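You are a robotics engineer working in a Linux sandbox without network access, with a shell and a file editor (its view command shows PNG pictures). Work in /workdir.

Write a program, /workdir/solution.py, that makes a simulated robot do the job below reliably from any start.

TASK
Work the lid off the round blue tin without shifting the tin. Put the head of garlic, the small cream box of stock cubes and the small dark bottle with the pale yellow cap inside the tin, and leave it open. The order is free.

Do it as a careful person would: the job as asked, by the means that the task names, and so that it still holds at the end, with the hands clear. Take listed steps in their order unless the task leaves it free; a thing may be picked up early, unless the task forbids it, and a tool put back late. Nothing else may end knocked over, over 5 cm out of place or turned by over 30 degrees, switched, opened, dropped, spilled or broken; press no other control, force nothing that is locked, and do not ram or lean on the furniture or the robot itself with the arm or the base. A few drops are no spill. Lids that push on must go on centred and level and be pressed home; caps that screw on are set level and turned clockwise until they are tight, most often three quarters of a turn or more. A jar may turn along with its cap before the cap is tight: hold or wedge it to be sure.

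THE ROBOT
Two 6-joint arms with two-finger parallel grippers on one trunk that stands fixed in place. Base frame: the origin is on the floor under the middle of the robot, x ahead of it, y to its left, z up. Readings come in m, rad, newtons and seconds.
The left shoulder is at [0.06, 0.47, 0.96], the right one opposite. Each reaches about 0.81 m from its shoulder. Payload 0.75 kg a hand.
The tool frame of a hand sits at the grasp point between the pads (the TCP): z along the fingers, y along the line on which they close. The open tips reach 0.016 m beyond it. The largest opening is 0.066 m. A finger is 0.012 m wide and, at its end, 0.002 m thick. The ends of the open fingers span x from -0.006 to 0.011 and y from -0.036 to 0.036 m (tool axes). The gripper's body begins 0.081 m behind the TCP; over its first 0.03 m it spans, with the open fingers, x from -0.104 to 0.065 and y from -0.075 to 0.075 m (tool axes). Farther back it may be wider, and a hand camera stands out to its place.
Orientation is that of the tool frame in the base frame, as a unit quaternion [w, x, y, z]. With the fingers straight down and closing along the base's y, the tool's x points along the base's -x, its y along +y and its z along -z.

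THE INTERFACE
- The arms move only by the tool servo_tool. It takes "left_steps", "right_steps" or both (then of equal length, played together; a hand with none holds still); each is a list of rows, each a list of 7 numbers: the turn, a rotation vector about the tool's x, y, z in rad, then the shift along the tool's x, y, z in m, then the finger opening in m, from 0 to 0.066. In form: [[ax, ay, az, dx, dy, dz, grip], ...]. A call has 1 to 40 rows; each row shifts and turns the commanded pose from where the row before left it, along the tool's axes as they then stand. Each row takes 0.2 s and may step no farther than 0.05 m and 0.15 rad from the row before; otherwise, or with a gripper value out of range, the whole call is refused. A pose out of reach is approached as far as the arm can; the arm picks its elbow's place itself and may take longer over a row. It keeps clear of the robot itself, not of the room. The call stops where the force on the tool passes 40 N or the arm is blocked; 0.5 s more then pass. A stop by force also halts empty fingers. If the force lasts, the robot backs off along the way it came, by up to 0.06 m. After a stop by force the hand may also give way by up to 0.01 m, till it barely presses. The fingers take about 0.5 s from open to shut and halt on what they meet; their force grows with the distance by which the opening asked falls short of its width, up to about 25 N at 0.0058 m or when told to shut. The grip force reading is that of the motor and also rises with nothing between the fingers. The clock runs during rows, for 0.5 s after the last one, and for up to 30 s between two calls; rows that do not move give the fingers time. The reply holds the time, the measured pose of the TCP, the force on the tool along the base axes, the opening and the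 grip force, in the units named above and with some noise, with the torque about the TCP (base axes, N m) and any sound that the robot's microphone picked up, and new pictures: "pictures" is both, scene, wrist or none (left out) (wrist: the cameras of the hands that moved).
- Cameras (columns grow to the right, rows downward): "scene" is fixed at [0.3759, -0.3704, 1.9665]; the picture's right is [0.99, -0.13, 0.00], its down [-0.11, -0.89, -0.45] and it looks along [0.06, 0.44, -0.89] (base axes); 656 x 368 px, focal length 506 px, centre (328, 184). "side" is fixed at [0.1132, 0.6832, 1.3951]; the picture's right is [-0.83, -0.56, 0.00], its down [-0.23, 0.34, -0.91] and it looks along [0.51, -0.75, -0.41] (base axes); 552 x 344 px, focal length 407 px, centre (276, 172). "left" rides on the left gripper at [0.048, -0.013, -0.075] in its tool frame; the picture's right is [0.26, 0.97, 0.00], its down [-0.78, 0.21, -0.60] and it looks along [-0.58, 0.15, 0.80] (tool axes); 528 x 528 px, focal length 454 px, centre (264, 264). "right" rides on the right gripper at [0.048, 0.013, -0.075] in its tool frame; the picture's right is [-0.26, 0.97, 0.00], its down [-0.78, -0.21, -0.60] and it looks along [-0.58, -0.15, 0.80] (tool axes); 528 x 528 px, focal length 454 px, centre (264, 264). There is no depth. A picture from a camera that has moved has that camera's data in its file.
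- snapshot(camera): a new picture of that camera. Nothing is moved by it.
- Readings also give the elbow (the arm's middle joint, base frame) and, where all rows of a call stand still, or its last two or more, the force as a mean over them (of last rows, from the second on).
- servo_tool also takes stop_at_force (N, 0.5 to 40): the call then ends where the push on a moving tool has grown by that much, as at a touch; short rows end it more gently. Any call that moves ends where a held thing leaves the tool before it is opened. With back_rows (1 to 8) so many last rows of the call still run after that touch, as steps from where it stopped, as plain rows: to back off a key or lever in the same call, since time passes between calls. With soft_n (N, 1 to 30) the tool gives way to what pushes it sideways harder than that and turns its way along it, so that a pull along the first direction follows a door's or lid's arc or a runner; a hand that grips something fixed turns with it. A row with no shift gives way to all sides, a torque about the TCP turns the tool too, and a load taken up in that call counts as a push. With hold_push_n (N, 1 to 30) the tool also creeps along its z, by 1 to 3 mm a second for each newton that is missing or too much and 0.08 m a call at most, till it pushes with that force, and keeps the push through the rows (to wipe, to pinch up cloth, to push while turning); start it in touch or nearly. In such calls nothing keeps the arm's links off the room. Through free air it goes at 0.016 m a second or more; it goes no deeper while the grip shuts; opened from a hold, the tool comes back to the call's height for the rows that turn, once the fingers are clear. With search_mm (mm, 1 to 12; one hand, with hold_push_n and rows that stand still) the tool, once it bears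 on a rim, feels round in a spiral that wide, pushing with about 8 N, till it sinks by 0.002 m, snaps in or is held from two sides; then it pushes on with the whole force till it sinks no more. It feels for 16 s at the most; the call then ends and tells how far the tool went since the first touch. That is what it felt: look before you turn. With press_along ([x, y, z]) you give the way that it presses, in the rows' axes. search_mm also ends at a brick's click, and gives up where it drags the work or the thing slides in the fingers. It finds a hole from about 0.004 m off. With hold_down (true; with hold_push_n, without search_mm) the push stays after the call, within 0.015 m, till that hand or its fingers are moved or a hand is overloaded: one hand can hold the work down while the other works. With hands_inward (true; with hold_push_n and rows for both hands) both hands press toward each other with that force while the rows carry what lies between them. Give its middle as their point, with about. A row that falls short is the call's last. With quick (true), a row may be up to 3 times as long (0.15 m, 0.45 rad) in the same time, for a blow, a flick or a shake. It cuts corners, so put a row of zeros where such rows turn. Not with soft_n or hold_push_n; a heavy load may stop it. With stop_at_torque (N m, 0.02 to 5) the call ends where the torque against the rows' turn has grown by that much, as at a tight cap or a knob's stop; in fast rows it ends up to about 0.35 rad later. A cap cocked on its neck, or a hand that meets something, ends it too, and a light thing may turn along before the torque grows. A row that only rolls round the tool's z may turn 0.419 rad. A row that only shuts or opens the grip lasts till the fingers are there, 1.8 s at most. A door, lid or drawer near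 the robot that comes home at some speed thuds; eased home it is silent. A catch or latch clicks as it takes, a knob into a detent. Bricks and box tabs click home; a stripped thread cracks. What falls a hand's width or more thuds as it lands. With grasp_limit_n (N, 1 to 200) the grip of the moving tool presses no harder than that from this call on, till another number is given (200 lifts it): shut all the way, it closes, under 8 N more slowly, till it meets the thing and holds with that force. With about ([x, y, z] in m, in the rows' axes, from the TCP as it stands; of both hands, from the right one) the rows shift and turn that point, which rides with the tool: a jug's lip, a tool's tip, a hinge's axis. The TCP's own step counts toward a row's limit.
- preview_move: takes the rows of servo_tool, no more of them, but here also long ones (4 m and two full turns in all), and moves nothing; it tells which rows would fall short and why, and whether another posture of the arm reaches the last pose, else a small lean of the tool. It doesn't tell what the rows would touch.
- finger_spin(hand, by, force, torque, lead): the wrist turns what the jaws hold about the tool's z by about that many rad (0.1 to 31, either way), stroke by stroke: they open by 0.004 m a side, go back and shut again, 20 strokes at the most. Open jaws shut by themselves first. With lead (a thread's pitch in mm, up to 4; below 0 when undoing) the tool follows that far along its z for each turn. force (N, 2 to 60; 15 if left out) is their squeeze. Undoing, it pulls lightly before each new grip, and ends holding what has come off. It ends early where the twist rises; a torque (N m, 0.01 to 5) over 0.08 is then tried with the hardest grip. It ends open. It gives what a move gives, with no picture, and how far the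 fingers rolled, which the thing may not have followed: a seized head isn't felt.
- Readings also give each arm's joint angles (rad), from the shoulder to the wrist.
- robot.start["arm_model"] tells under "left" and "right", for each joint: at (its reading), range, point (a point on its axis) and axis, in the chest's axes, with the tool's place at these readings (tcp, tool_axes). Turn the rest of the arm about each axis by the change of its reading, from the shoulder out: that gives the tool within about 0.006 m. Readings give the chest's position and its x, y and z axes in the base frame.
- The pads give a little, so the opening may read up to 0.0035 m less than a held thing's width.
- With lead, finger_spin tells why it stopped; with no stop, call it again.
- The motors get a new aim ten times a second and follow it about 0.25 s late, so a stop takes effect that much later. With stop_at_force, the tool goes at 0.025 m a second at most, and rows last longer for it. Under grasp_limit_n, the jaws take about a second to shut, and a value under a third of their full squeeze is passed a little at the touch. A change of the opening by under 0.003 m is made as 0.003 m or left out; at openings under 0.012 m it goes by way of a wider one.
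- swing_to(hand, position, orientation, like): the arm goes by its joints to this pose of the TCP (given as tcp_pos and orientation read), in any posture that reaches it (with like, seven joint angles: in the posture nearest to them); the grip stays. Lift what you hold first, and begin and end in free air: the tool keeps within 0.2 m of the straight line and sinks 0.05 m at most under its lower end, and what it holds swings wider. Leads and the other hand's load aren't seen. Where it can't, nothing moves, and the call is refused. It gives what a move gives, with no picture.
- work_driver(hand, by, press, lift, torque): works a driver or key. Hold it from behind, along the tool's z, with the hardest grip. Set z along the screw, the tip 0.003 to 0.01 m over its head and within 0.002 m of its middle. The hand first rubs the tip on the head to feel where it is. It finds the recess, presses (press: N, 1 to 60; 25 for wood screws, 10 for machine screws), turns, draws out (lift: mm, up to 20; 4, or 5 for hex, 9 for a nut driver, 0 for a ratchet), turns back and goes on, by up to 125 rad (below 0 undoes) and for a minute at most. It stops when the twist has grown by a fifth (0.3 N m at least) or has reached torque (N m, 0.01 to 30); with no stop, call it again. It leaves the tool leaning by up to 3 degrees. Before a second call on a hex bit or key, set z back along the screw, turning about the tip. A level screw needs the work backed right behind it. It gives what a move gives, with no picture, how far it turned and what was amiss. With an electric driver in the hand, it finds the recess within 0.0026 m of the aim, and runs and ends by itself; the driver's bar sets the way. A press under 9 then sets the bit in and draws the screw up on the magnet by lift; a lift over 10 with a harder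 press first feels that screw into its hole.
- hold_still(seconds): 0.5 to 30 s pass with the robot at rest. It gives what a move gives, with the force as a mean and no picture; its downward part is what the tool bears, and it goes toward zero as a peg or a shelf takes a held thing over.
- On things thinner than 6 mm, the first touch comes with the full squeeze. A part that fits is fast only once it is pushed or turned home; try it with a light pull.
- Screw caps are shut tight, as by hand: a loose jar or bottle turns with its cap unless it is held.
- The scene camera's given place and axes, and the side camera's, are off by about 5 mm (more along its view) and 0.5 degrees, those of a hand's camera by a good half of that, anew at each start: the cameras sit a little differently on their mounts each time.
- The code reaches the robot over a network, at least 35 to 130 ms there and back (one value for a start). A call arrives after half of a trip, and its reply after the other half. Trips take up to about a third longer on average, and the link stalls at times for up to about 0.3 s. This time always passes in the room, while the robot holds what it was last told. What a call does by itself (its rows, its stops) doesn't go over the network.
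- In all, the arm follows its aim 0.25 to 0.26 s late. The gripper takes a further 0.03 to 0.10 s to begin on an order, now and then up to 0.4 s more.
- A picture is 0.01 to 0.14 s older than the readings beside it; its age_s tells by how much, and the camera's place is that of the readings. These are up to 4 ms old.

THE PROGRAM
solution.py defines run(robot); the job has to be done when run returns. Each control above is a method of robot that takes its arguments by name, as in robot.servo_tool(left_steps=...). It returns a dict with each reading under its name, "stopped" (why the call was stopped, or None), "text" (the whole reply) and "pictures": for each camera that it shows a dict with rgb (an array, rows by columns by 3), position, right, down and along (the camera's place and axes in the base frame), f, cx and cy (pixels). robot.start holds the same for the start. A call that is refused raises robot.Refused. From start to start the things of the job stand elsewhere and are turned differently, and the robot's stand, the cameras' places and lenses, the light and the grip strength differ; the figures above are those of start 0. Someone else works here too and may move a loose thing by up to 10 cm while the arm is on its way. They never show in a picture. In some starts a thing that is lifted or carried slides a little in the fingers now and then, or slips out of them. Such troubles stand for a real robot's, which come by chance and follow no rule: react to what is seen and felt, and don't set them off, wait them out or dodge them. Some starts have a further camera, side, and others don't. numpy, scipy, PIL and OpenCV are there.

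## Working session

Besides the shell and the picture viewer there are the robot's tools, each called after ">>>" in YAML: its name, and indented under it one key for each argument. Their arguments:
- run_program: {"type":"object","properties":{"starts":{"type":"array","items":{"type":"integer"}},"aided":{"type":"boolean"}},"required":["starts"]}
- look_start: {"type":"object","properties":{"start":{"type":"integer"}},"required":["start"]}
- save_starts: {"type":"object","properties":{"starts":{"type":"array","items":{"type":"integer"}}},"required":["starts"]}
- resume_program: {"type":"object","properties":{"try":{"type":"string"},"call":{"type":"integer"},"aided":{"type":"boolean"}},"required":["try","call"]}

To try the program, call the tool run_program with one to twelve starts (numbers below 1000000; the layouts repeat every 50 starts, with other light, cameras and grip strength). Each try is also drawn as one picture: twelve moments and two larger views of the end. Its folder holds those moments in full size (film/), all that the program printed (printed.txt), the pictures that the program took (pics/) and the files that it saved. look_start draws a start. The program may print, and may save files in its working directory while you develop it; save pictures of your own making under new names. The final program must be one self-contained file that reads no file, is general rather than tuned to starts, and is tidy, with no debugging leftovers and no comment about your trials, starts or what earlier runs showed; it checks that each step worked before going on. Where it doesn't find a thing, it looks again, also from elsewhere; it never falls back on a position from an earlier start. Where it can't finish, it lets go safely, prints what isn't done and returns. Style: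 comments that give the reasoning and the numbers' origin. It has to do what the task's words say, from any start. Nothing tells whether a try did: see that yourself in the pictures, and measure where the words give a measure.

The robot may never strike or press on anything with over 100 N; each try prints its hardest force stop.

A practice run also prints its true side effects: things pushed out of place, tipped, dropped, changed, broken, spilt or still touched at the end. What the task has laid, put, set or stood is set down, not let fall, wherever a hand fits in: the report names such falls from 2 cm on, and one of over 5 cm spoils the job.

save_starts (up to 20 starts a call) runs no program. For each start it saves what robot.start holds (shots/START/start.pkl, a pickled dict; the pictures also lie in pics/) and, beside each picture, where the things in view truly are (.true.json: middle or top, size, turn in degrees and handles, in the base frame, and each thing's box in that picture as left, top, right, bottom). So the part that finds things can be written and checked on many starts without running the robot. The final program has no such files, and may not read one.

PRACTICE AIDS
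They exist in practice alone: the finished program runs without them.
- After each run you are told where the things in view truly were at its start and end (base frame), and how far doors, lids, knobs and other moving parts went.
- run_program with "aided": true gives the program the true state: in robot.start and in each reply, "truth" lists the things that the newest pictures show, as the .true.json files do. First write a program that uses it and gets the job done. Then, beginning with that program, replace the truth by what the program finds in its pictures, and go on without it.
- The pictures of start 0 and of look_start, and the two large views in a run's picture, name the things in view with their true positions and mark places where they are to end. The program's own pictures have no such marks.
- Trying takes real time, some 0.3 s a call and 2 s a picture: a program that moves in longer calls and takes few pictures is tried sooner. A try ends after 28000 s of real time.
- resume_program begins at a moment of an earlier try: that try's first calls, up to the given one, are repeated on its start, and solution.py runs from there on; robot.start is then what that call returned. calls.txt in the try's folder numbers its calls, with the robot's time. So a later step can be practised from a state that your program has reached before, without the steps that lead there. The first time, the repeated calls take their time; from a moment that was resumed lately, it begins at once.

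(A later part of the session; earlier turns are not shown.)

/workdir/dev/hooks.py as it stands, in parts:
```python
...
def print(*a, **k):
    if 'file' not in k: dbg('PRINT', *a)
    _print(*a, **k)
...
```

View /workdir/dev/m.png

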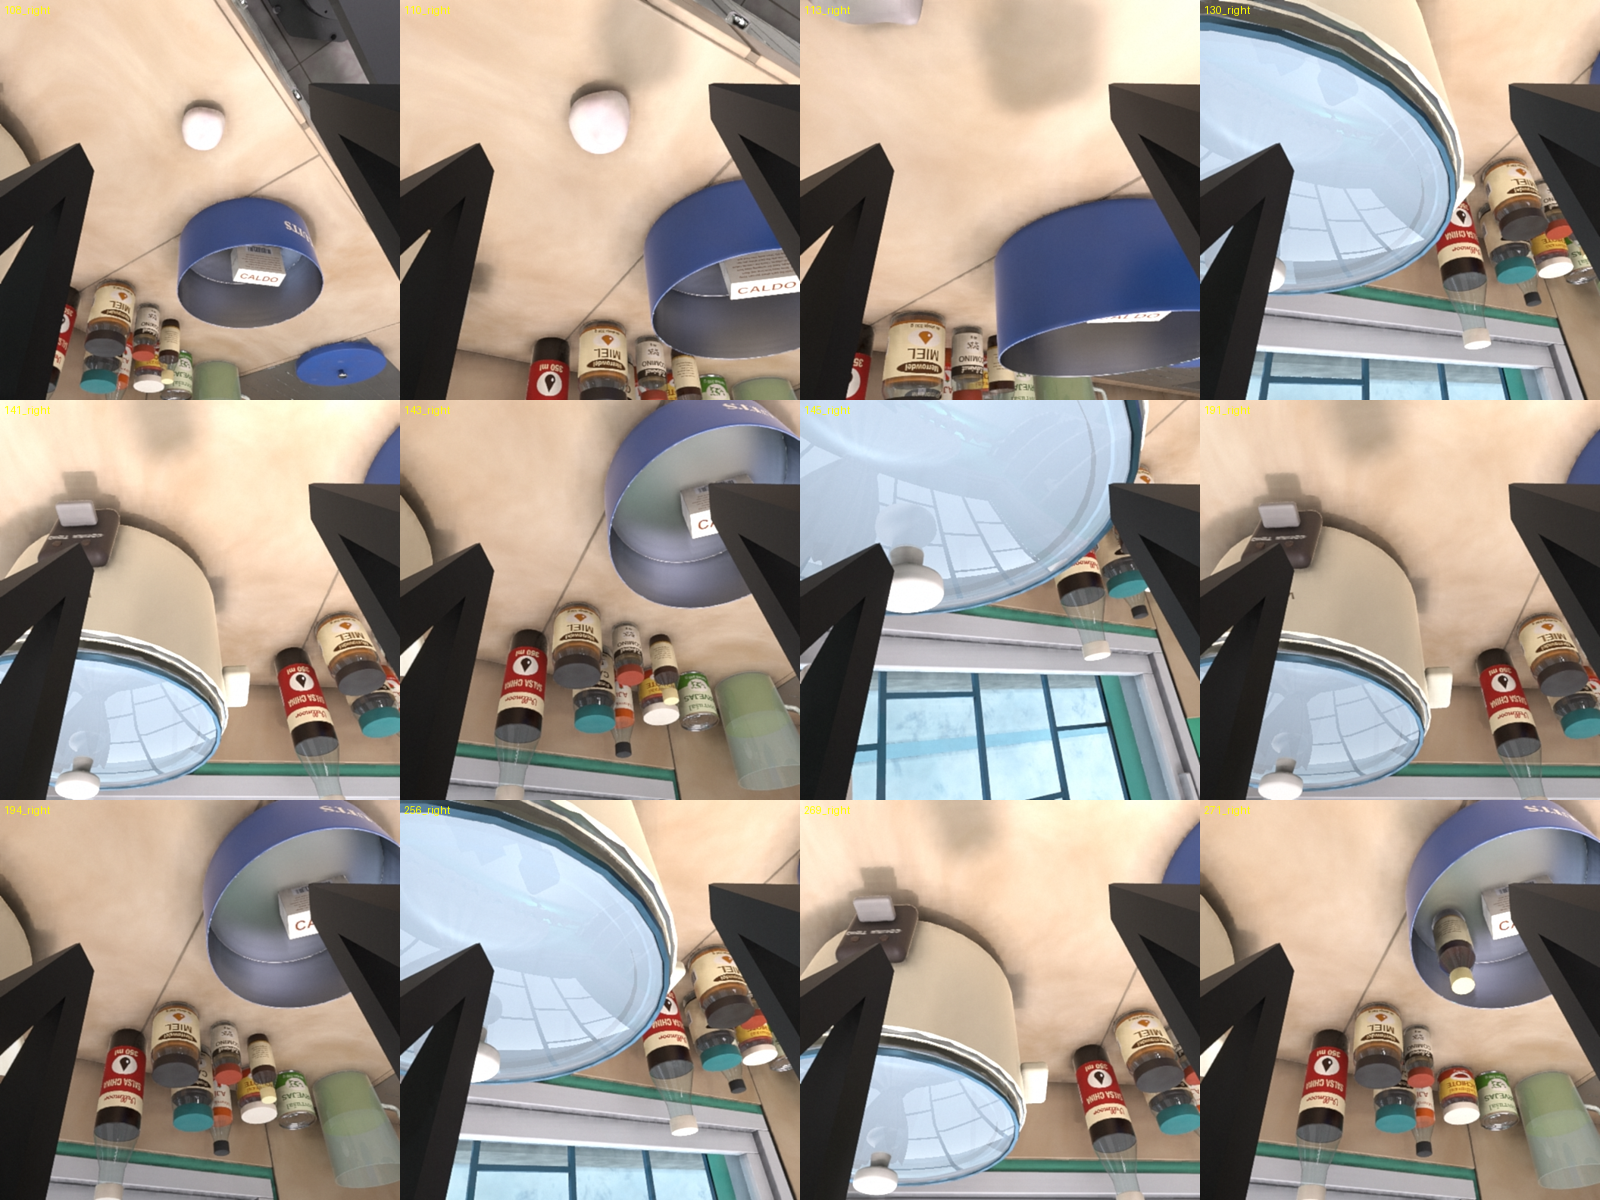

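```bash
cd /workdir && python - <<'E'
from PIL import Image, ImageDraw
fs=['133_left','135_left','137_left','197_left','199_left','202_left','117_left','119_left','121_left','124_left','126_left','149_left']
W=Image.new('RGB',(4*400,3*400))
for i,f in enumerate(fs):
    im=Image.open(f'runs/040_start48/pics/{f}.png').convert('RGB').resize((400,400))
    ImageDraw.Draw(im).text((4,4),f,fill=(255,255,0))
    W.paste(im,(i%4*400,i//4*400))
W.save('dev/m.png')
E
cat src/b_arm.py; cat dev/hooks.py; cat dev/patch.py; ls dev
```

```text
# ---------------------------------------------------------------------------------- the arms

# Link lengths and the kink of the upper arm follow from robot.start["arm_model"].
SHOULDER = {"left": np.array([0.06, 0.47, 0.96]), "right": np.array([0.06, -0.47, 0.96])}
SIGNS = {"left": np.array([-1, 1, 1, -1, 1, -1]), "right": np.ones(6)}
UPPER_ARM, FOREARM, HAND, KINK = 0.30594, 0.3, 0.1997, 0.1974
# The wrist's joints stay about 0.1 rad inside their ranges, which leaves room for the
# calibration and for the friction lead.
WRIST_BEND, WRIST_ROLL = 2.10, 2.9
# A nearly straight wrist has to spin its two roll joints to make the smallest turn.
WRIST_STRAIGHT = 0.2
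# How far the wrist may get from the shoulder, and what that adds to a plan's cost. Toward
# full stretch (0.606) the joints' friction alone reads as nearly the 40 N that stop a move.
STRETCHES = ((0.580, 0.0), (0.590, 2.0), (0.597, 5.0))


def forward(side, q):
    """The TCP's position and axes for six joint angles."""
    swing = about(2, q[0])
    fore = swing @ about(1, q[1] + q[2])
    axes = fore @ about(2, q[3]) @ about(1, q[4]) @ about(2, q[5])
    elbow = SHOULDER[side] + swing @ about(1, q[1] + KINK)[:, 2] * UPPER_ARM
    return elbow + fore[:, 2] * FOREARM + axes[:, 2] * HAND, axes


def inverse(side, pos, axes):
    """Joint angles (elbow up) and the wrist's distance, for one pose or an array of them."""
    wrist = pos - axes[..., 2] * HAND - SHOULDER[side]
    span = np.linalg.norm(wrist, axis=-1)
    cosine = np.minimum(span, 0.602) ** 2 - UPPER_ARM ** 2 - FOREARM ** 2
    bend = np.arccos(np.clip(cosine / (2 * UPPER_ARM * FOREARM), -1, 1))
    swing = np.arctan2(wrist[..., 1], wrist[..., 0])
    lift = (np.arctan2(np.hypot(wrist[..., 0], wrist[..., 1]), wrist[..., 2])
            - np.arctan2(FOREARM * np.sin(bend), UPPER_ARM + FOREARM * np.cos(bend)))
    rest = np.swapaxes(about(2, swing) @ about(1, lift + bend), -1, -2) @ axes
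    q = np.stack([swing, lift - KINK, bend + KINK,
                  np.arctan2(rest[..., 1, 2], rest[..., 0, 2]),
                  np.arccos(np.clip(rest[..., 2, 2], -1, 1)),
                  np.arctan2(rest[..., 2, 1], -rest[..., 2, 0])], axis=-1)
    return q, span


def between(a, b, step, angle, roll=0.0):
    """Poses from a (left out) to b. The wrist goes straight, so it stays within reach. Of
    the turn, roll is made about the tool's own z and the rest by the shortest way."""
    swing = turn_between(a[1], b[1] @ about(2, -roll))
    wrist_a, wrist_b = a[0] - a[1][:, 2] * HAND, b[0] - b[1][:, 2] * HAND
    whole = np.linalg.norm(swing + roll * a[1][:, 2])
    n = int(np.ceil(max(np.linalg.norm(b[0] - a[0]) / step, whole / angle, 1e-6)))
    part = np.arange(1, n + 1) / n
    axes = turn(part[:, None] * swing) @ a[1] @ about(2, part * roll)
    return list(zip(wrist_a + part[:, None] * (wrist_b - wrist_a) + axes[..., 2] * HAND, axes))


class Reach:
    """What an arm gets at, with its wrist no farther from the shoulder than stretch."""

    def __init__(self, arm, stretch=STRETCHES[0][0]):
        self.side, self.shift, self.stretch = arm.side, arm.shift, stretch
        self.shoulder = SHOULDER[arm.side] + arm.shift

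    def heading(self, point):
        d = point - self.shoulder
        return np.arctan2(d[..., 1], d[..., 0])

    def judge(self, pos, axes):
        """Whether the poses are near enough, and whether they suit the wrist."""
        q, span = inverse(self.side, pos - self.shift, axes)
        return ((span <= self.stretch) & (q[..., 4] < WRIST_BEND),
                (q[..., 4] > WRIST_STRAIGHT) & (np.abs(q[..., [3, 5]]) < WRIST_ROLL).all(axis=-1))

    def covers(self, pos, axes):
        return np.logical_and(*self.judge(pos, axes))

    def lean(self, pos, axes):
        """Bring poses into reach by swinging the fingers away from the shoulder."""
        pos, axes = np.broadcast_arrays(np.asarray(pos)[..., None], axes)
        pos, axes = pos[..., 0], axes.copy()
        out = np.cross(pos - self.shoulder, UP)
        out /= np.linalg.norm(out, axis=-1, keepdims=True)
        flat_pos, flat_out, flat = pos.reshape(-1, 3), out.reshape(-1, 3), axes.reshape(-1, 3, 3)
        left = np.arange(len(flat))
        for _ in range(30):
            left = left[~self.judge(flat_pos[left], flat[left])[0]]
            if not len(left):
                break
            flat[left] = turn(0.03 * flat_out[left]) @ flat[left]
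        return pos, axes

    def pull_in(self, pos, axes):
        """Bring poses into reach by moving them level toward the shoulder, then by leaning."""
        wrist = pos - axes[..., 2] * HAND - self.shoulder
        allowed = np.sqrt(np.maximum((self.stretch - 0.001) ** 2 - wrist[..., 2:] ** 2, 0.01))
        excess = 1 - allowed / np.linalg.norm(wrist[..., :2], axis=-1, keepdims=True)
        return self.lean(pos - np.maximum(excess, 0) * wrist * [1, 1, 0], axes)


class Arm:
    """One arm, moved and read in true coordinates.

    Two errors lie between a command and the fingertips. Friction makes each joint stop short
    of its aim, so commands lead the wanted path by that much. And the joints are read a few
    degrees off, which calibrate() measures with the hand's camera.
    """

    def __init__(self, robot, side):
        self.robot, self.side = robot, side
        self.offset, self.shift, self.eye_error = np.zeros(6), np.zeros(3), np.zeros(3)
        self.opening, self.heard = OPEN, ""
        self.way_back = None    # for a load: the way down to where it was taken, and the opening
        self.take(robot.start)
        self.start_anew()

    def take(self, reply):
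        self.joints = np.delete(reply[self.side + "_joint angles"], 2) * SIGNS[self.side]
        self.width = reply[self.side + "_width"]
        lines = reply.get("text", "").splitlines()
        self.heard += "".join(line for line in lines if line.startswith("heard"))

    def start_anew(self):
        """After a stop or a swing the robot's commanded pose is the measured one."""
        self.goal, self.aim = self.joints, forward(self.side, self.joints)
        self.way, self.trim = np.zeros(6), np.zeros(6)

    def pose(self):
        pos, axes = forward(self.side, self.joints + self.offset)
        return pos + self.shift, axes

    def solve(self, pos, axes):
        """The joint readings at which the hand truly has this pose."""
        return inverse(self.side, pos - self.shift, axes)[0] - self.offset

    def lag(self, q, way):
        """Where the joints rest relative to their aim after moving the given ways (rad).

        Both parts were measured by moving each joint to and fro; the shoulder's grow with
        the reach, as its load does.
        """
        far = apart(forward(self.side, q)[0], SHOULDER[self.side]) - 0.36
        sag = np.array([0, 2 + 50 * far, 1 - 15 * far, 0, 2 + 15 * far, 0])
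        friction = np.array([2.5, 15.5 + 21 * far, 8.5, 4, 4.5, 3])
        return (sag - way * friction) / 1000

    def rows(self, path):
        """The rows that take the hand along the path; the aim moves on with them."""
        rows = []
        for pose in path:
            q = self.solve(*pose)
            q[4] = min(q[4], WRIST_BEND + 0.07)
            # A joint that has under 3 mrad to go is led only in part, so it does not hunt.
            self.way, self.goal = np.clip(self.way + (q - self.goal) / 0.003, -1, 1), q
            pos, axes = forward(self.side, q - self.lag(q, self.way))
            aim = pos - self.trim[:3], turn(-self.trim[3:]) @ axes
            for pos, axes in between(self.aim, aim, 0.045, 0.14):
                rows.append([*(self.aim[1].T @ turn_between(self.aim[1], axes)).tolist(),
                             *(self.aim[1].T @ (pos - self.aim[0])).tolist(), self.opening])
                self.aim = pos, axes
        return rows + [[0.0] * 6 + [self.opening]]

    def send(self, rows, **options):
        """Play the rows. False after a force stop that stretch explains; Trouble after others."""
        for k in range(0, len(rows), 40):
            reply = self.robot.servo_tool(**{self.side + "_steps": rows[k:k + 40]}, **options)
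            self.take(reply)
            stop = reply["stopped"] or ("out of reach" if "out of reach" in reply["text"] else "")
            if stop:
                self.start_anew()
                if "force" in stop and inverse(self.side, *self.aim)[1] > 0.555:
                    return False
                reason = stop.split(";")[0].split("): ")[-1]
                raise Trouble(f"the {self.side} arm stopped: {reason}")
        return True

    def follow(self, poses, step=0.03):
        """Go through the poses, by at most step (m) a row."""
        path = [self.pose()]
        for pose in poses:
            part = between(path[-1], pose, step, 0.1)
            roll = np.array([self.solve(*each)[5] for each in path[-1:] + part])
            # A jump of a whole turn means that the short way crosses the end of the roll's range.
            if np.abs(np.diff(roll)).max() > 4.5:
                part = between(path[-1], pose, step, 0.1, roll[-1] - roll[0])
            path += part
        for _ in range(4):
            self.goal = self.joints
            if self.send(self.rows(path[1:] or path)):
                return
            pos, axes = self.pose()
            off = [np.linalg.norm(p - pos) + 0.1 * np.linalg.norm(a - axes) for p, a in path]
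            path = path[np.argmin(off):]
        raise Trouble(f"the {self.side} arm keeps being stopped by force")

    def creep(self, pose):
        """Take a small step on from the last command rather than from where the hand is. A joint
        that has run ahead so keeps its lead; turned round, that would stall the hand."""
        if not self.send(self.rows([pose])):
            self.follow([pose])

    def allow_for(self, pose):
        """Offset all further commands by what the hand, in free air, misses this pose by."""
        pos, axes = self.pose()
        miss = np.r_[pos - pose[0], turn_between(pose[1], axes)]
        self.trim = np.clip(self.trim + miss, -0.02, 0.02)

    def settle(self, way, across=0.0025, up=0.003):
        """Mend the miss at the end of a way down, and say what is left of it.

        A joint that turns back has first to cross its friction, which is not known well enough
        for small steps; so the hand backs off and comes in again. Free moves end within 1 cm:
        a hand that stays higher than that rests on something and must not be pushed on.
        """
        for _ in range(2):
            miss = self.pose()[0] - way[-1][0]
            if miss[2] > 0.012 or (np.linalg.norm(miss[:2]) < across and abs(miss[2]) < up):
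                break
            self.allow_for(way[-1])
            self.follow(way[-2:], 0.012)
        return self.pose()[0] - way[-1][0]

    def grip(self, opening, **options):
        self.opening = float(np.clip(opening, 0.0, OPEN))
        for _ in range(3):
            if self.send([[0.0] * 6 + [self.opening]] * 2, **options):
                break

    def holds(self):
        """The thinnest thing of the job is 2 cm across, so empty jaws shut much farther."""
        return self.opening == 0 and self.width > 0.012

    def swing(self, pos, axes):
        """Go by the joints to a pose as it is read, and into the posture that inverse() has."""
        x, y, z, w = Rotation.from_matrix(axes).as_quat()
        like = np.insert(inverse(self.side, pos, axes)[0] * SIGNS[self.side], 2, 0.0)
        self.take(self.robot.swing_to(hand=self.side, position=pos.tolist(),
                                      orientation=[w, x, y, z], like=like.tolist()))
        self.start_anew()

    def look(self):
        """A picture from the hand, placed where the camera truly is."""
        view = View(self.robot.snapshot(camera=self.side)["pictures"][self.side])
        pos, axes = forward(self.side, self.joints)
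        view.joints = self.joints
        view.mount = (view.eye - pos) @ axes, view.axes @ axes
        self.place(view)
        view.hide_fingers(self.width)
        return view

    def place(self, view):
        pos, axes = forward(self.side, view.joints + self.offset)
        view.hand = pos + self.shift, axes
        view.eye = view.hand[0] + axes @ (view.mount[0] - self.eye_error)
        view.axes = view.mount[1] @ axes.T




# ======== development hooks (not part of the final program) ========
import pickle as _pk, time as _tm
np.set_printoptions(precision=4, suppress=True, linewidth=220)
LOG = []; TRUTH = {}; _F = open('dbg.txt', 'w'); CLOCK = [0]
def dbg(*a): print(f'[{CLOCK[0]:.0f}]', *a, file=_F, flush=True)
def mm(x): return np.round(np.asarray(x) * 1000, 1)
def _truth(r):
    t = r.get('truth')
    if t is None: return {}
    if isinstance(t, dict): t = t['things']
    t = {o['name']: o for o in t}; TRUTH.update(t); return t
class Spy:
    def __init__(s, robot):
        s._r = robot; s.start = robot.start; s.Refused = robot.Refused; _truth(robot.start); s.reply = robot.start
    def __getattr__(s, n):
        f = getattr(s._r, n)
        def g(**k):
            r = f(**k); t = _truth(r)
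            if 'clock' in r: CLOCK[0] = r['clock']; s.reply = r
            if r.get('stopped'): dbg('STOP', n, r['stopped'])
            if 'heard' in r.get('text', ''): dbg('HEARD', [l for l in r['text'].split('\n') if 'heard' in l])
            if n == 'snapshot':
                import inspect
                LOG.append(dict(cam=k['camera'], pic=r['pictures'][k['camera']], T=t, clock=CLOCK[0], tag='>'.join(f.function for f in inspect.stack(0)[1:7][::-1] if not f.function.startswith('_') and f.function not in ('look', '<lambda>', 'do', 'run', '<module>')),
                                last={a: b for a, b in s.reply.items() if a not in ('pictures', 'truth', 'text', 'arm_model')}))
            return r
        return g
_look = Arm.look
def look(self):
    v = _look(self); LOG[-1].update(offset=self.offset.copy(), shift=self.shift.copy(), eye_error=self.eye_error.copy(), joints=self.joints.copy(), width=self.width); return v
Arm.look = look
_follow = Arm.follow
def follow(self, poses, *a, **k):
    ok = _follow(self, poses, *a, **k); p, R = self.pose()
    if not len(poses): return
    dbg('  go', self.side[0], mm(poses[-1][0]), 'tilt', round(float(np.degrees(np.arccos(-R[2, 2])))), 'err', mm(p - poses[-1][0]), np.round(np.degrees(turn_between(poses[-1][1], R)), 1), 'trim', mm(self.trim[:3]), 'w', self.width)
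    return ok
Arm.follow = follow
_creep = Arm.creep
def creep(self, pose):
    _creep(self, pose); dbg('  cr', self.side[0], mm(pose[0]), 'err', mm(self.pose()[0] - pose[0]))
Arm.creep = creep
TN = dict(zip(KINDS, ('box of stock cubes', 'head of garlic', 'bottle of vanilla essence')))
SH = [np.zeros(3)]
def _tp(name):
    o = TRUTH.get(TN.get(name, name)); return np.array(o['centre'], float) + SH[0] if o else np.full(3, np.nan)
def _wrap(owner, name):
    def deco(w):
        f = getattr(owner, name) if owner else globals()[name]
        def _g(*a, **k): return w(f, *a, **k)
        setattr(owner, name, _g) if owner else globals().__setitem__(name, _g)
    return deco
@_wrap(Job, 'get_ready')
def _w(f, s):
    f(s)
    if 'lid' in TRUTH: SH[0] = (s.tin - TRUTH['lid']['centre']) * [1, 1, 0]
    dbg('READY', mm(s.tin), 'scene err', mm(SH[0]), [(round(a.miss, 2), np.degrees(a.offset).round(1), mm(a.shift)) for a in s.arms])
@_wrap(Job, 'spot_for_lid')
def _w(f, s):
    r = f(s); dbg('SPOT', mm(r - s.tin)); return r
@_wrap(None, 'search')
def _w(f, view, shape, around, radius, *a, **k):
    r = f(view, shape, around, radius, *a, **k)
    n = [n for n in KINDS if shape in KINDS[n]]; t = _tp(n[0] if n else 'lid')
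    dbg('  see', len(LOG) - 1, shape.__name__, radius, [(round(float(x.score), 2), mm(x.pos - t)[:2].tolist()) for x in r[:3]]); return r
@_wrap(None, 'fit_tin')
def _w(f, view, centre):
    r = f(view, centre); dbg('  tin', len(LOG) - 1, round(float(r.quality), 2), mm(r.pos - centre), 'blue', blueness(view, centre).round(2)); return r
@_wrap(Job, 'pick_up')
def _w(f, s, name, thing, pick):
    dbg('PICK', name, pick.arm.side, 'cost', round(pick.cost, 1), 'gap', mm(pick.gap), 'open', mm(pick.opening), 'err', mm(thing.pos - _tp(name)))
    r = f(s, name, thing, pick); dbg('GOT', name, 'err', mm(thing.pos - _tp(name)), 'w', pick.arm.width); return r
@_wrap(Job, 'put_in')
def _w(f, s, name, thing, pick, grasp):
    CUR[:] = name, s
    r = f(s, name, thing, pick, grasp); dbg('PUT', name, mm(r.pos - s.tin)); return r
CUR = []
@_wrap(None, 'set_down')
def _w(f, arm, way, *a):
    if TRUTH and len(way) == 6 and DATA: arm.look(); arm.robot.snapshot(camera='scene'); fit_tin(View(LOG[-1]['pic']), CUR[1].tin)
    r = f(arm, way, *a); z = ''
    if TRUTH and CUR: arm.look(); z = 'foot', mm(TRUTH[TN[CUR[0]]]['foot_top_z'][0] - TIN_FLOOR), 'tilt', TRUTH[TN[CUR[0]]]['tilt']
    dbg('DOWN', mm(r), a, z, 'w', arm.width); return r
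@_wrap(Job, 'look_inside')
def _w(f, s, name, arm, end=None):
    r = f(s, name, arm, end); dbg('INSIDE', name, r and round(float(r.score), 2), 'true-planned', end and mm(_tp(name) - end.pos), 'tilt', TRUTH.get(TN[name], {}).get('tilt')); return r
@_wrap(Arm, 'grip')
def _w(f, s, opening, **k):
    f(s, opening, **k); dbg('  grip', s.side[0], opening, s.width)
MOVES = []
@_wrap(Arm, 'send')
def _w(f, s, rows, **k):
    q0 = s.joints.copy(); r = f(s, rows, **k)
    MOVES.append(dict(side=s.side, ok=r, q0=q0, q=s.joints.copy(), aim=inverse(s.side, *s.aim)[0], way=s.way.copy(), held=s.holds(), n=len(rows), clock=CLOCK[0], grip=not np.any(np.array(rows)[:, :6]))); return r
_print = print
def print(*a, **k):
    if 'file' not in k: dbg('PRINT', *a)
    _print(*a, **k)
DATA = False
_run = run
def run(robot):
    try: _run(Spy(robot))
    finally: _pk.dump(LOG, open('log.pkl', 'wb')); _pk.dump(MOVES, open('moves.pkl', 'wb'))
"""Adds dev-only fields to the source text."""
def patch(s):
    for old, new in (("opening=opening, cost=cost[k])]", "opening=opening, cost=cost[k], gap=gap[k])]"),
                     ("end=end, cost=cost[k])", "end=end, cost=cost[k], gap=min(gaps[0][k], gaps[1][k]), drop=spot[keep[k], 2] - end.pos[2])"),
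                     ("    return pixels_off < 4.0", "    arm.miss = pixels_off\n    return pixels_off < 4.0")):
        assert s.count(old) == 1, old
        s = s.replace(old, new)
    return s
if __name__ == '__main__':
    p = '/workdir/solution.py'; s = patch(open(p).read()); open(p, 'w').write(s)
aided_old.py
box.pkl
build.sh
cal.pkl
d2.py
data.py
det.py
ds.py
ends.py
hooks.py
inject.py
layouts.json
lib.py
lib0.py
lidonly.py
lying.pkl
m.png
m1.png
m2.png
m3.png
mkbox.py
mklying.py
mkset.py
ml.py
mont.py
mp.py
old
patch.py
picks.py
probe_fall.py
probe_knob.py
set.pkl
t1.py
t10.py
t11.py
t12.py
t13.py
t14.py
t15.py
t16.py
t17.py
t18.py
t19.py
t2.py
t20.py
t21.py
t22.py
t23.py
t24.py
t25.py
t26.py
t27.py
t28.py
t3.py
t30.py
t31.py
t32.py
t33.py
t34.py
t35.py
t36.py
t37.py
t38.py
t39.py
t4.py
t40.py
t41.py
t42.py
t5.py
t6.py
t7.py
t8.py
t9.py
tinfits.pkl
topple.py
vis.py
x_lid.py
```

View /workdir/dev/m.png

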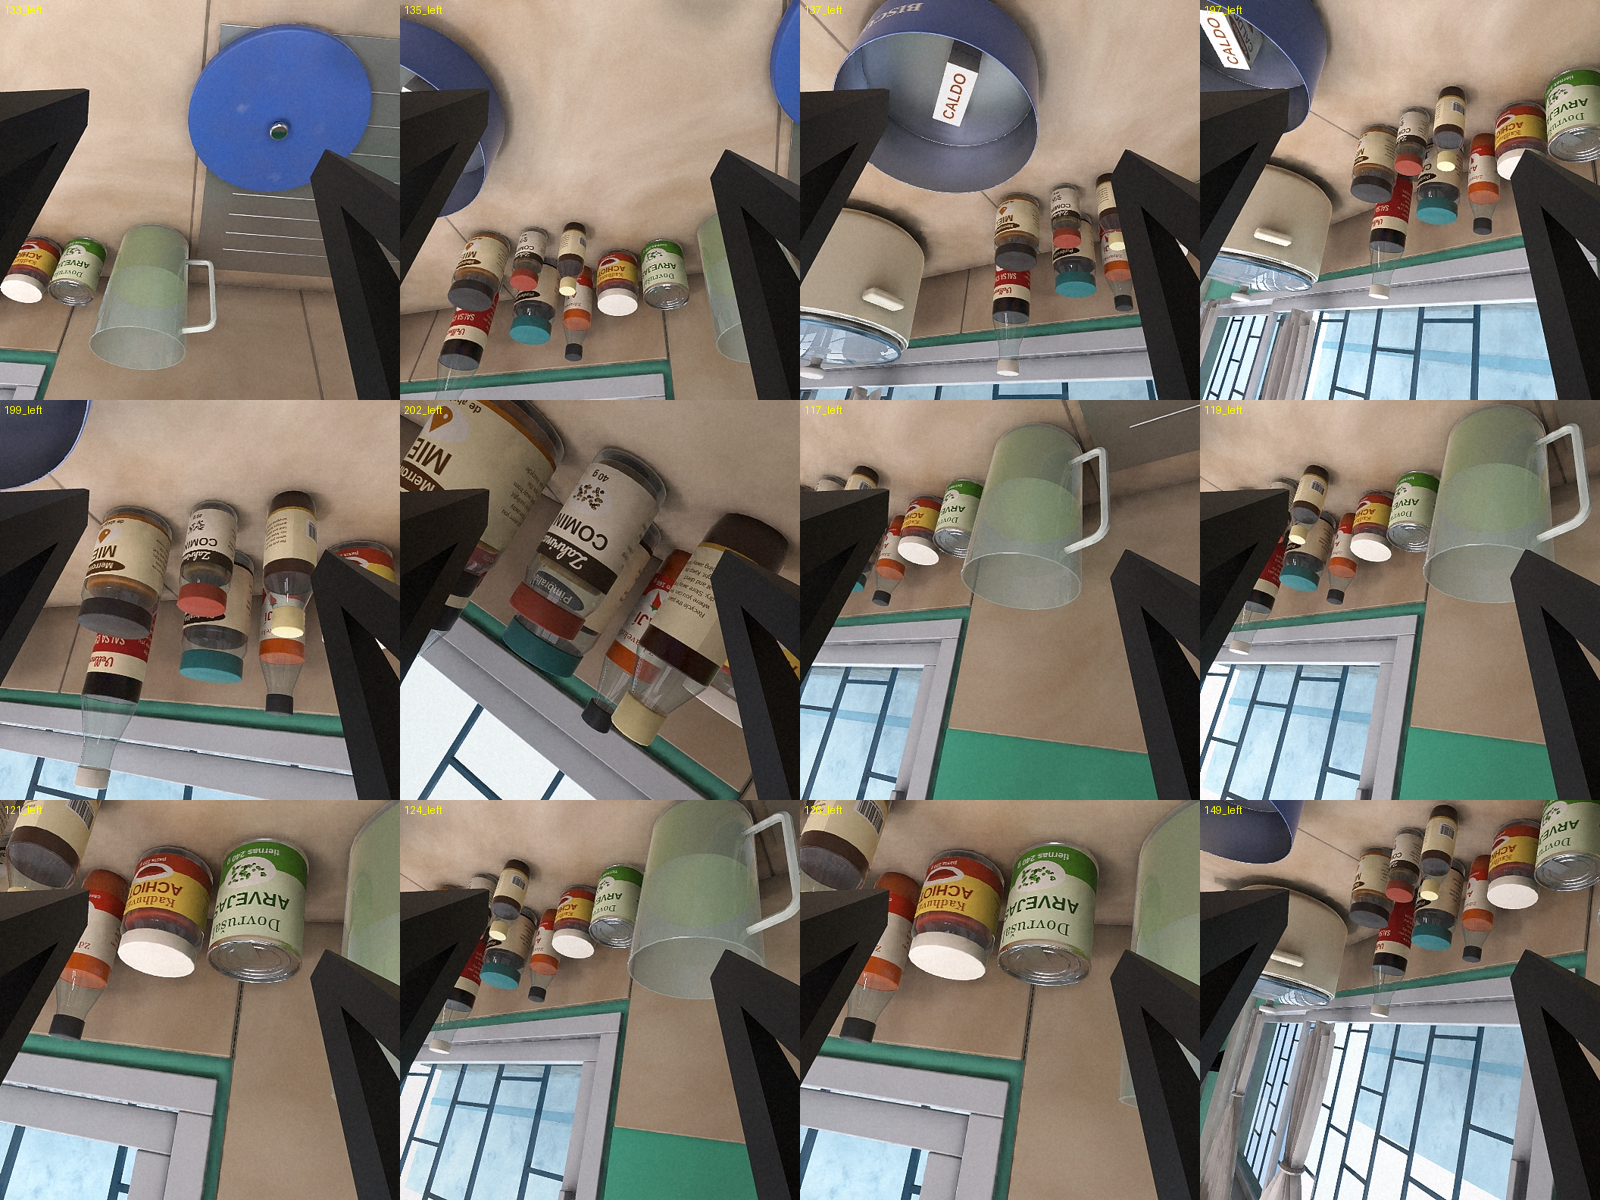

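```bash
cd /workdir && cat dev/lib.py; cat dev/ds.py | head -60; cat dev/mkset.py; cat dev/det.py; ls runs/*/log.pkl | wc -l; nproc; free -g; df -h /workdir | tail -1
```

```text
import json,pickle,glob,sys
import numpy as np,cv2
from PIL import Image
src=''.join(open(f'/workdir/src/{n}.py').read() for n in 'a_head b_arm c_vision c_things d_plan e_job'.split())
sys.path.insert(0,"/workdir/dev"); from patch import patch; exec(patch(src))
np.set_printoptions(precision=4,suppress=True,linewidth=200)
def load(path):
    j=json.load(open(path+'.json')); j['rgb']=np.array(Image.open(path+'.png').convert('RGB')); return View(j)
def logview(e):
    v=View(e['pic'])
    if e['cam'] in('left','right') and 'offset' in e:
        a=Arm.__new__(Arm); a.side=e['cam']; a.offset=e['offset']; a.shift=e['shift']; a.eye_error=e['eye_error']
        pos,axes=forward(a.side,e['joints']); v.joints=e['joints']; v.mount=(v.eye-pos)@axes,v.axes@axes; a.place(v); v.hide_fingers(e['width'])
    return v
from d2 import *
import json
N={'garlic':'head of garlic','box':'box of stock cubes','bottle':'bottle of vanilla essence'}
def shots():
    for s in sorted(map(int,os.listdir('shots'))):
        d=pickle.load(open(f'shots/{s}/start.pkl','rb'))
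        T={o['name']:o for o in json.load(open(f'shots/{s}/pics/000_scene.true.json'))['things']}
        yield dict(run=f's{s}',i=0,cam='scene',v=View(d['pictures']['scene']),T=T,tag='shot')
def runs(pat=('006_*','007_*','01[12]_*')):
    for p in pat:
        for d in sorted(glob.glob('runs/'+p)):
            r=d[5:]
            if not os.path.exists(d+'/log.pkl') or r=='007_start7': continue
            for i,e in enumerate(load(r)):
                e['i']=i; e['run']=r.replace('_start','.'); yield e
def visible(e,k,margin=0.03):
    o=e['T'].get(N[k])
    if o is None: return None
    v=e['v']; p=np.array(o['centre'],float)
    if (p-v.eye)@v.axes[2]<0.05: return None
    P=p+margin*np.array([[1,0,0],[-1,0,0],[0,1,0],[0,-1,0],[0,0,.8]])
    if v.sample(v.free,v.project(P)).min()<0.9: return None
    return o
from ds import *
S=[]
for e in runs(sys.argv[1:] or ('006_*','007_*','01[12]_*')):
    if e['cam'] not in SHOULDER or e['last'][e['cam']+'_width']<.06 or not np.any(e['offset']): continue
    if not e['run'].startswith('00') and e['i']<10 and e['i']!=4: continue
    for k in N:
        o=visible(e,k)
        if o is None or (o['tilt']>20 and k!='garlic'): continue
        v=e['v']; c=np.array(o['centre']); d=np.linalg.norm(c-v.eye); inc=np.degrees(np.arccos((v.eye-c)[2]/d))
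        if d>0.5 or (inc>58 and d>0.22): continue
        tin=o['foot_top_z'][0]>0.9125 or (k=='garlic' and c[2]>0.9345)
        if tin and (d<0.25 or inc>45 or apart(v.hand[0],c)>0.2): continue
        t=(e['T'].get('biscuit tin') or e['T'].get('lid'))
        if not tin and t:
            line=np.linspace(c,v.eye,200); 
            if ((apart(line,t['centre'])<0.125)&(line[:,2]<1.0)).any(): continue
        S.append(dict(k=k,g='tin' if tin else 'near' if d<0.22 else 'far' if d<0.33 else 'high',name=f"{e['run']}:{e['i']}",o=o,inc=inc,
                      pic=dict(rgb=v.rgb,position=v.eye,right=v.axes[0],down=v.axes[1],along=v.axes[2],f=v.f,cx=v.centre[0]+.5,cy=v.centre[1]+.5),free=v.free.astype(np.uint8)))
pickle.dump(S,open('dev/set.pkl','wb')); print(len(S))
def share(values, low, high):
    """How far the values, on average, have come from low to high. Hidden ones count as 0.3."""
    return np.nan_to_num(ramp(values, low, high), nan=0.3).mean(axis=-1)

def placed(points, pos, heading):
    return pos[:, None] + np.asarray(points) @ np.swapaxes(about(2, heading), 1, 2)

def on_counter(view, ring, inside):
    if inside: return np.ones(len(ring))
    return 0.5 + 0.5 * ramp(share(np.minimum(view.at(view.warm, ring), 0.2 * view.at(view.light, ring) + 0.25), 0.02, 0.1), 0.2, 0.7)

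def m_garlic(view, pos, heading, inside):
    core, inner, outer = (view.halo(pos, r) for r in (0.008, 0.0175, 0.028))
    hue = view.red + 0.3 * view.yellow if inside else -view.yellow
    fall = view.at(hue, inner) - view.at(hue, outer)
    fall += 0.25 * np.clip(view.at(view.light, inner) - view.at(view.light, outer), 0.0, 0.2)
    edge = share(fall, 0.015, 0.07)
    plain = share(np.abs(view.at(view.warm, core) - view.at(view.warm, inner)) + 0.15 * np.abs(view.at(view.light, core) - view.at(view.light, inner)), 0.12, 0.05)
    tint = share(np.abs(view.at(view.yellow, core) - 0.02) + np.abs(view.at(view.red, core) - 0.05), 0.3, 0.15)
    lit = share(view.at(view.light, core), -1.0, -0.6)
    return np.stack([edge, plain, tint * lit, on_counter(view, view.halo(pos, 0.042), inside)])

def m_box(view, pos, heading, inside, half=np.array([0.035, 0.015, 0.025])):
    top = np.array([[x, y, 1] for x in (-0.8, -0.4, 0, 0.4, 0.8) for y in (-1, 1)] + [[x, y, 1] for x in (-1, 1) for y in (-0.6, 0, 0.6)])
    out = 0.0035 * np.trunc(top) * [1, 1, 0]
    inner = view.at(view.white, placed(top * half - out, pos, heading))
    fall = inner - view.at(view.white, placed(top * half + out, pos, heading))
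    edge = (2 * share(fall[:, :10], 0.02, 0.2) + share(fall[:, 10:], 0.02, 0.2)) / 3
    middle = placed([[x * half[0], 0, half[2]] for x in np.linspace(-0.6, 0.6, 12)], pos, heading)
    ink = share(np.abs(np.diff(view.at(view.white, middle))), 0.02, 0.1)
    edge_pts = placed(top * half - out, pos, heading)
    tint = share(np.abs(view.at(view.yellow, edge_pts) - 0.06) + np.abs(view.at(view.red, edge_pts) - 0.05), 0.35, 0.2)
    return np.stack([edge, 0.7 + 0.3 * ramp(ink, 0.05, 0.4), tint * share(view.at(view.light, edge_pts), -1.0, -0.6), on_counter(view, placed(top * half + 6 * out, pos, heading), inside)])

def m_bottle(view, pos, heading, inside):
    cap, fill = pos + 0.049 * UP, pos + 0.018 * UP
    inner, outer = view.halo(cap, 0.0075), view.halo(cap, 0.015)
    capness = view.light + 1.5 * np.minimum(view.yellow, 0.4) - 2 * np.abs(view.red - 0.07)
    edge = share(view.at(capness, inner) - view.at(capness, outer), 0.05, 0.3)
    tint = share(np.abs(view.at(view.yellow, inner) - 0.25) + np.abs(view.at(view.red, inner) - 0.07), 0.5, 0.3)
    lit = view.at(view.light, inner)
    dark = view.at(view.light, view.halo(fill, 0.013))
    body = share(lit - dark, 0.3, 0.7)
    rim = share(view.at(view.light, view.halo(fill, 0.025)) - dark, 0.1, 0.5)
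    toward = view.eye - pos
    facing = np.arctan2(toward[:, 1], toward[:, 0])
    def band(z):
        return view.at(view.light, placed([0.019 * level(a) + z * UP for a in np.linspace(-0.8, 0.8, 7)], pos, facing))
    bands = share(band(0.006) - band(0.014), 0.1, 0.6)
    if not inside: bands = (bands + share(band(-0.032) - band(-0.042), 0.1, 0.6)) / 2
    slant = ramp(np.hypot(toward[:, 0], toward[:, 1]) / np.abs(toward[:, 2]), 0.25, 0.6) * (np.linalg.norm(toward, axis=1) < 0.6)
    return np.stack([edge, tint * share(lit, -1.2, -0.8), ramp(body, 0.1, 0.6) * (0.4 + 0.6 * ramp(rim, 0.1, 0.6)), 1 - 0.5 * slant * ramp(bands, 0.7, 0.1)])

M = {'garlic': (m_garlic, 0.023, [0.0]), 'box': (m_box, 0.025, np.arange(0, np.pi, np.pi / 12)), 'bottle': (m_bottle, 0.055, [0.0])}

def search(view, k, around, radius, floor=COUNTER, count=5):
    match, height, headings = M[k]
    steps = np.arange(-radius, radius + 1e-6, 0.005)
    dx, dy = grid(steps, steps)
    pos = np.c_[around[0] + dx, around[1] + dy, np.full(len(dx), floor + height)]
    pos = pos[(np.hypot(dx, dy) <= radius) & (np.abs(pos[:, 0] - 0.53) < 0.3)]
    scores = np.array([match(view, pos, np.full(len(pos), h), floor > COUNTER).prod(axis=0) for h in headings])
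    best, heading, found = scores.max(axis=0), np.asarray(headings)[scores.argmax(axis=0)], []
    for _ in range(count):
        i = np.argmax(best)
        p, h = pos[i], heading[i]
        best[apart(pos, p) < 0.03] = -1
        for _ in range(2):
            fine = np.arange(-0.006, 0.0061, 0.0015)
            dx, dy, dh = grid(fine, fine, np.arange(-0.2, 0.21, 0.05) if len(headings) > 1 else [0.0])
            P = p + np.c_[dx, dy, 0 * dx]
            parts = match(view, P, h + dh, floor > COUNTER); s = parts.prod(axis=0)
            w = np.exp((s - s.max()) / 0.04); w /= w.sum()
            p, h = w @ P, h + w @ dh
        found.append((s.max(), p, h, parts[:, s.argmax()]))
    return sorted(found, key=lambda f: -f[0])
139
2
               total        used        free      shared  buff/cache   available
Mem:               3           0           3           0           0           3
Swap:              0           0           0
/dev/vda        252G  8.9G   73G  11% /
```

```bash
cd /workdir && python - <<'E'
import re,glob,ast,collections,numpy as np
T=collections.defaultdict(list);F=collections.defaultdict(list)
for f in sorted(glob.glob('runs/0[23]*/dbg.txt')):
    txt=open(f).read()
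    for m in re.finditer(r'see (\d+) (\w+) ([\d.]+) (\[.*\])',txt):
        if 'nan' in m[4]: continue
        for s,e in ast.literal_eval(m[4]):
            d=np.hypot(*e)
            (T if d<12 else F)[m[2],m[3]].append((s,f.split('/')[1],m[1],round(d)))
for k in sorted(T):
    t=sorted(T[k]); f=sorted(F[k])[::-1]
    print(k,len(t),'true low',[(a,b[:3]+b[9:],c) for a,b,c,d in t[:7]],'p10',t[len(t)//10][0],'med',t[len(t)//2][0])
    print('     false high',len(f),[(a,b[:3]+b[9:],c,d) for a,b,c,d in f[:7]])
E
```

```text
('Bottle', '0.02') 63 true low [(0.34, '020100', '30'), (0.43, '022158', '44'), (0.45, '034271', '35'), (0.47, '021152', '26'), (0.47, '023200', '30'), (0.48, '021107', '30'), (0.48, '031258', '26')] p10 0.48 med 0.62
     false high 21 [(0.73, '020110', '34', 14), (0.67, '039689', '29', 23), (0.67, '022152', '82', 203), (0.67, '022152', '72', 204), (0.67, '022152', '52', 203), (0.66, '022152', '62', 203), (0.65, '022152', '92', 204)]
('Bottle', '0.075') 57 true low [(0.46, '039637', '38'), (0.49, '021112', '28'), (0.51, '039627', '33'), (0.52, '020114', '32'), (0.52, '021107', '32'), (0.52, '039613', '34'), (0.54, '020102', '28')] p10 0.52 med 0.69
     false high 92 [(0.68, '035524', '32', 112), (0.54, '023213', '28', 122), (0.52, '022104', '53', 73), (0.5, '039613', '34', 124), (0.47, '039689', '31', 128), (0.47, '020108', '32', 135), (0.46, '023215', '28', 120)]
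('Bottle', '0.12') 158 true low [(0.48, '023215', '24'), (0.53, '02065', '28'), (0.58, '021107', '28'), (0.67, '020112', '38'), (0.67, '023215', '25'), (0.68, '024262', '28'), (0.7, '035539', '28')] p10 0.76 med 0.98
     false high 641 [(0.72, '039634', '34', 100), (0.67, '022152', '60', 209), (0.66, '022152', '71', 197), (0.65, '022152', '90', 210), (0.65, '022152', '80', 209), (0.64, '022152', '81', 197), (0.64, '022152', '70', 209)]
('Bottle', '0.5') 382 true low [(0.48, '039508', '9'), (0.49, '039508', '12'), (0.5, '039508', '18'), (0.5, '039508', '24'), (0.55, '035580', '17'), (0.56, '035580', '22'), (0.56, '035580', '28')] p10 0.68 med 0.98
     false high 749 [(0.99, '023213', '11', 252), (0.97, '023213', '8', 252), (0.97, '023213', '23', 252), (0.97, '023213', '17', 252), (0.93, '039689', '18', 291), (0.93, '039689', '12', 291), (0.92, '039689', '9', 291)]
('Box', '0.02') 82 true low [(0.9, '021107', '14'), (0.92, '039532', '15'), (0.96, '039634', '15'), (0.96, '039637', '15'), (0.98, '035532', '14'), (0.99, '023213', '14'), (1.0, '020100', '14')] p10 1.0 med 1.0
     false high 12 [(1.0, '039627', '15', 34), (1.0, '022152', '19', 14), (0.97, '035508', '20', 31), (0.87, '020102', '14', 18), (0.85, '021152', '14', 15), (0.5, '03421', '18', 34), (0.44, '035502', '14', 28)]
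('Box', '0.075') 69 true low [(0.87, '039612', '17'), (0.88, '021158', '20'), (0.92, '022158', '29'), (0.93, '024259', '21'), (0.95, '023208', '20'), (0.95, '031258', '16'), (0.95, '031403', '16')] p10 0.95 med 1.0
     false high 139 [(0.77, '020111', '21', 29), (0.74, '031259', '24', 30), (0.66, '035511', '16', 31), (0.66, '024256', '16', 30), (0.65, '03421', '24', 30), (0.63, '039612', '17', 26), (0.61, '024262', '20', 28)]
('Box', '0.12') 192 true low [(0.99, '021107', '12'), (1.0, '020100', '12'), (1.0, '020100', '13'), (1.0, '020100', '16'), (1.0, '020100', '17'), (1.0, '020102', '12'), (1.0, '020102', '13')] p10 1.0 med 1.0
     false high 402 [(0.69, '039627', '17', 29), (0.67, '03421', '20', 29), (0.66, '03421', '20', 33), (0.65, '023205', '12', 31), (0.63, '022104', '24', 30), (0.63, '021104', '13', 29), (0.62, '03421', '21', 32)]
('Box', '0.5') 202 true low [(0.72, '039508', '9'), (0.73, '039508', '12'), (0.88, '020108', '11'), (0.9, '020108', '8'), (0.96, '023202', '8'), (0.98, '039634', '12'), (0.99, '034271', '8')] p10 1.0 med 1.0
     false high 428 [(0.74, '035508', '14', 29), (0.72, '035508', '17', 29), (0.72, '022152', '21', 633), (0.7, '039603', '9', 553), (0.7, '039603', '16', 602), (0.7, '039603', '12', 553), (0.7, '039508', '9', 518)]
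('FlatBox', '0.02') 1 true low [(0.97, '023202', '22')] p10 0.97 med 0.97
     false high 0 []
('FlatBox', '0.075') 1 true low [(0.97, '023202', '24')] p10 0.97 med 0.97
     false high 2 [(0.19, '023202', '24', 86), (0.19, '023202', '24', 36)]
('FlatBox', '0.12') 20 true low [(0.26, '031259', '16'), (0.4, '039619', '18'), (0.43, '035530', '17'), (0.47, '021158', '17'), (0.47, '022158', '26'), (0.47, '035508', '32'), (0.47, '039619', '22')] p10 0.43 med 0.49
     false high 148 [(0.56, '039619', '37', 14), (0.56, '022104', '24', 37), (0.55, '039627', '17', 15), (0.54, '035524', '16', 23), (0.54, '021153', '17', 15), (0.53, '035530', '17', 38), (0.52, '020100', '16', 13)]
('FlatBox', '0.5') 21 true low [(0.41, '022158', '24'), (0.42, '021153', '15'), (0.42, '021158', '15'), (0.42, '035539', '15'), (0.43, '023202', '15'), (0.44, '022152', '21'), (0.44, '035530', '15')] p10 0.42 med 0.52
     false high 78 [(0.56, '039619', '20', 17), (0.56, '035539', '15', 639), (0.52, '039619', '30', 14), (0.52, '039603', '16', 625), (0.51, '022158', '24', 521), (0.51, '022158', '24', 492), (0.5, '022104', '22', 13)]
('Garlic', '0.02') 67 true low [(0.53, '03421', '28'), (0.56, '034221', '20'), (0.57, '03471', '20'), (0.58, '035508', '39'), (0.62, '035580', '25'), (0.62, '039532', '26'), (0.63, '039619', '27')] p10 0.63 med 0.88
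     false high 33 [(1.0, '02066', '24', 14), (0.97, '024256', '20', 17), (0.95, '021104', '20', 15), (0.94, '034271', '24', 13), (0.94, '022158', '33', 19), (0.94, '021107', '24', 20), (0.93, '024251', '24', 23)]
('Garlic', '0.075') 69 true low [(0.55, '023215', '22'), (0.61, '023200', '26'), (0.67, '021117', '26'), (0.69, '020100', '26'), (0.69, '034171', '31'), (0.69, '035530', '31'), (0.69, '035539', '26')] p10 0.69 med 0.86
     false high 144 [(0.71, '039627', '27', 85), (0.69, '020110', '26', 66), (0.68, '020103', '22', 81), (0.65, '035508', '41', 69), (0.65, '024258', '22', 66), (0.64, '031412', '22', 85), (0.64, '021112', '22', 79)]
('Garlic', '0.12') 212 true low [(0.51, '023200', '22'), (0.56, '03471', '27'), (0.59, '034271', '22'), (0.62, '034271', '23'), (0.63, '039629', '28'), (0.64, '035586', '23'), (0.65, '024251', '22')] p10 0.74 med 0.91
     false high 417 [(0.57, '035529', '18', 78), (0.56, '035580', '18', 89), (0.56, '023203', '18', 101), (0.56, '021117', '22', 102), (0.54, '022152', '28', 64), (0.53, '035580', '18', 121), (0.53, '021158', '22', 53)]
('Garlic', '0.5') 304 true low [(0.53, '034271', '26'), (0.61, '034271', '21'), (0.69, '020108', '21'), (0.77, '039629', '27'), (0.78, '023201', '21'), (0.83, '039629', '18'), (0.84, '039629', '12')] p10 0.97 med 1.0
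     false high 620 [(1.0, '035508', '36', 32), (1.0, '035508', '21', 32), (1.0, '035508', '17', 32), (1.0, '035508', '14', 32), (0.87, '030352', '8', 508), (0.84, '028302', '8', 487), (0.83, '023205', '11', 488)]
('Knob', '0.03') 106 true low [(0.58, '023202', '10'), (0.58, '028152', '10'), (0.58, '028302', '10'), (0.58, '030352', '10'), (0.61, '035502', '10'), (0.66, '028253', '10'), (0.66, '028310', '10')] p10 0.67 med 0.9
     false high 0 []
('LyingBottle', '0.02') 7 true low [(0.16, '024259', '45'), (0.17, '024262', '38'), (0.27, '024262', '34'), (0.32, '024258', '34'), (0.33, '024258', '40'), (0.41, '024259', '57'), (0.65, '023201', '45')] p10 0.16 med 0.32
     false high 7 [(0.23, '024258', '30', 12), (0.09, '024256', '38', 16), (0.09, '024256', '34', 16), (0.08, '024259', '39', 19), (0.06, '024259', '51', 25), (0.06, '024259', '35', 26), (0.04, '024251', '38', 18)]
('LyingBottle', '0.075') 9 true low [(0.51, '031258', '31'), (0.61, '023201', '47'), (0.66, '024259', '59'), (0.71, '031406', '31'), (0.71, '031412', '34'), (0.73, '031259', '39'), (0.74, '024256', '40')] p10 0.51 med 0.71
     false high 27 [(0.75, '024262', '41', 23), (0.71, '031403', '35', 42), (0.69, '031403', '35', 52), (0.65, '024262', '41', 19), (0.62, '031406', '31', 29), (0.62, '024262', '41', 48), (0.61, '031258', '31', 46)]
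('LyingBottle', '0.12') 101 true low [(0.26, '023201', '34'), (0.48, '024258', '38'), (0.5, '023200', '40'), (0.53, '023201', '32'), (0.53, '023201', '43'), (0.54, '023201', '44'), (0.55, '023200', '141')] p10 0.57 med 0.79
     false high 436 [(0.68, '023200', '33', 18), (0.67, '023200', '76', 18), (0.67, '023200', '35', 18), (0.66, '023200', '74', 18), (0.66, '023200', '61', 70), (0.66, '023200', '118', 18), (0.66, '023200', '100', 70)]
('LyingBottle', '0.5') 52 true low [(0.15, '023200', '47'), (0.28, '034171', '36'), (0.3, '023201', '37'), (0.56, '022152', '77'), (0.62, '022152', '87'), (0.62, '023201', '39'), (0.63, '022152', '67')] p10 0.62 med 0.85
     false high 244 [(0.79, '023200', '46', 21), (0.76, '023200', '126', 21), (0.76, '023200', '104', 21), (0.75, '023200', '68', 20), (0.75, '023200', '148', 21), (0.6, '023200', '49', 62), (0.6, '023200', '151', 62)]
('TallBox', '0.12') 26 true low [(0.22, '023202', '17'), (0.25, '035521', '16'), (0.27, '031259', '21'), (0.27, '039603', '17'), (0.29, '039619', '21'), (0.3, '023208', '17'), (0.38, '022152', '22')] p10 0.27 med 0.56
     false high 142 [(0.6, '035530', '16', 113), (0.59, '022152', '23', 32), (0.58, '035508', '32', 24), (0.58, '023202', '21', 40), (0.57, '039627', '18', 26), (0.57, '035530', '17', 109), (0.57, '031259', '17', 15)]
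('TallBox', '0.5') 17 true low [(0.51, '022104', '22'), (0.51, '023200', '15'), (0.53, '020100', '15'), (0.53, '039619', '24'), (0.53, '039619', '30'), (0.54, '039619', '36'), (0.55, '023208', '15')] p10 0.51 med 0.56
     false high 82 [(0.65, '023200', '15', 426), (0.64, '035508', '27', 280), (0.63, '031259', '19', 259), (0.62, '035508', '28', 282), (0.62, '031259', '15', 262), (0.6, '039627', '16', 238), (0.57, '035530', '15', 12)]
```

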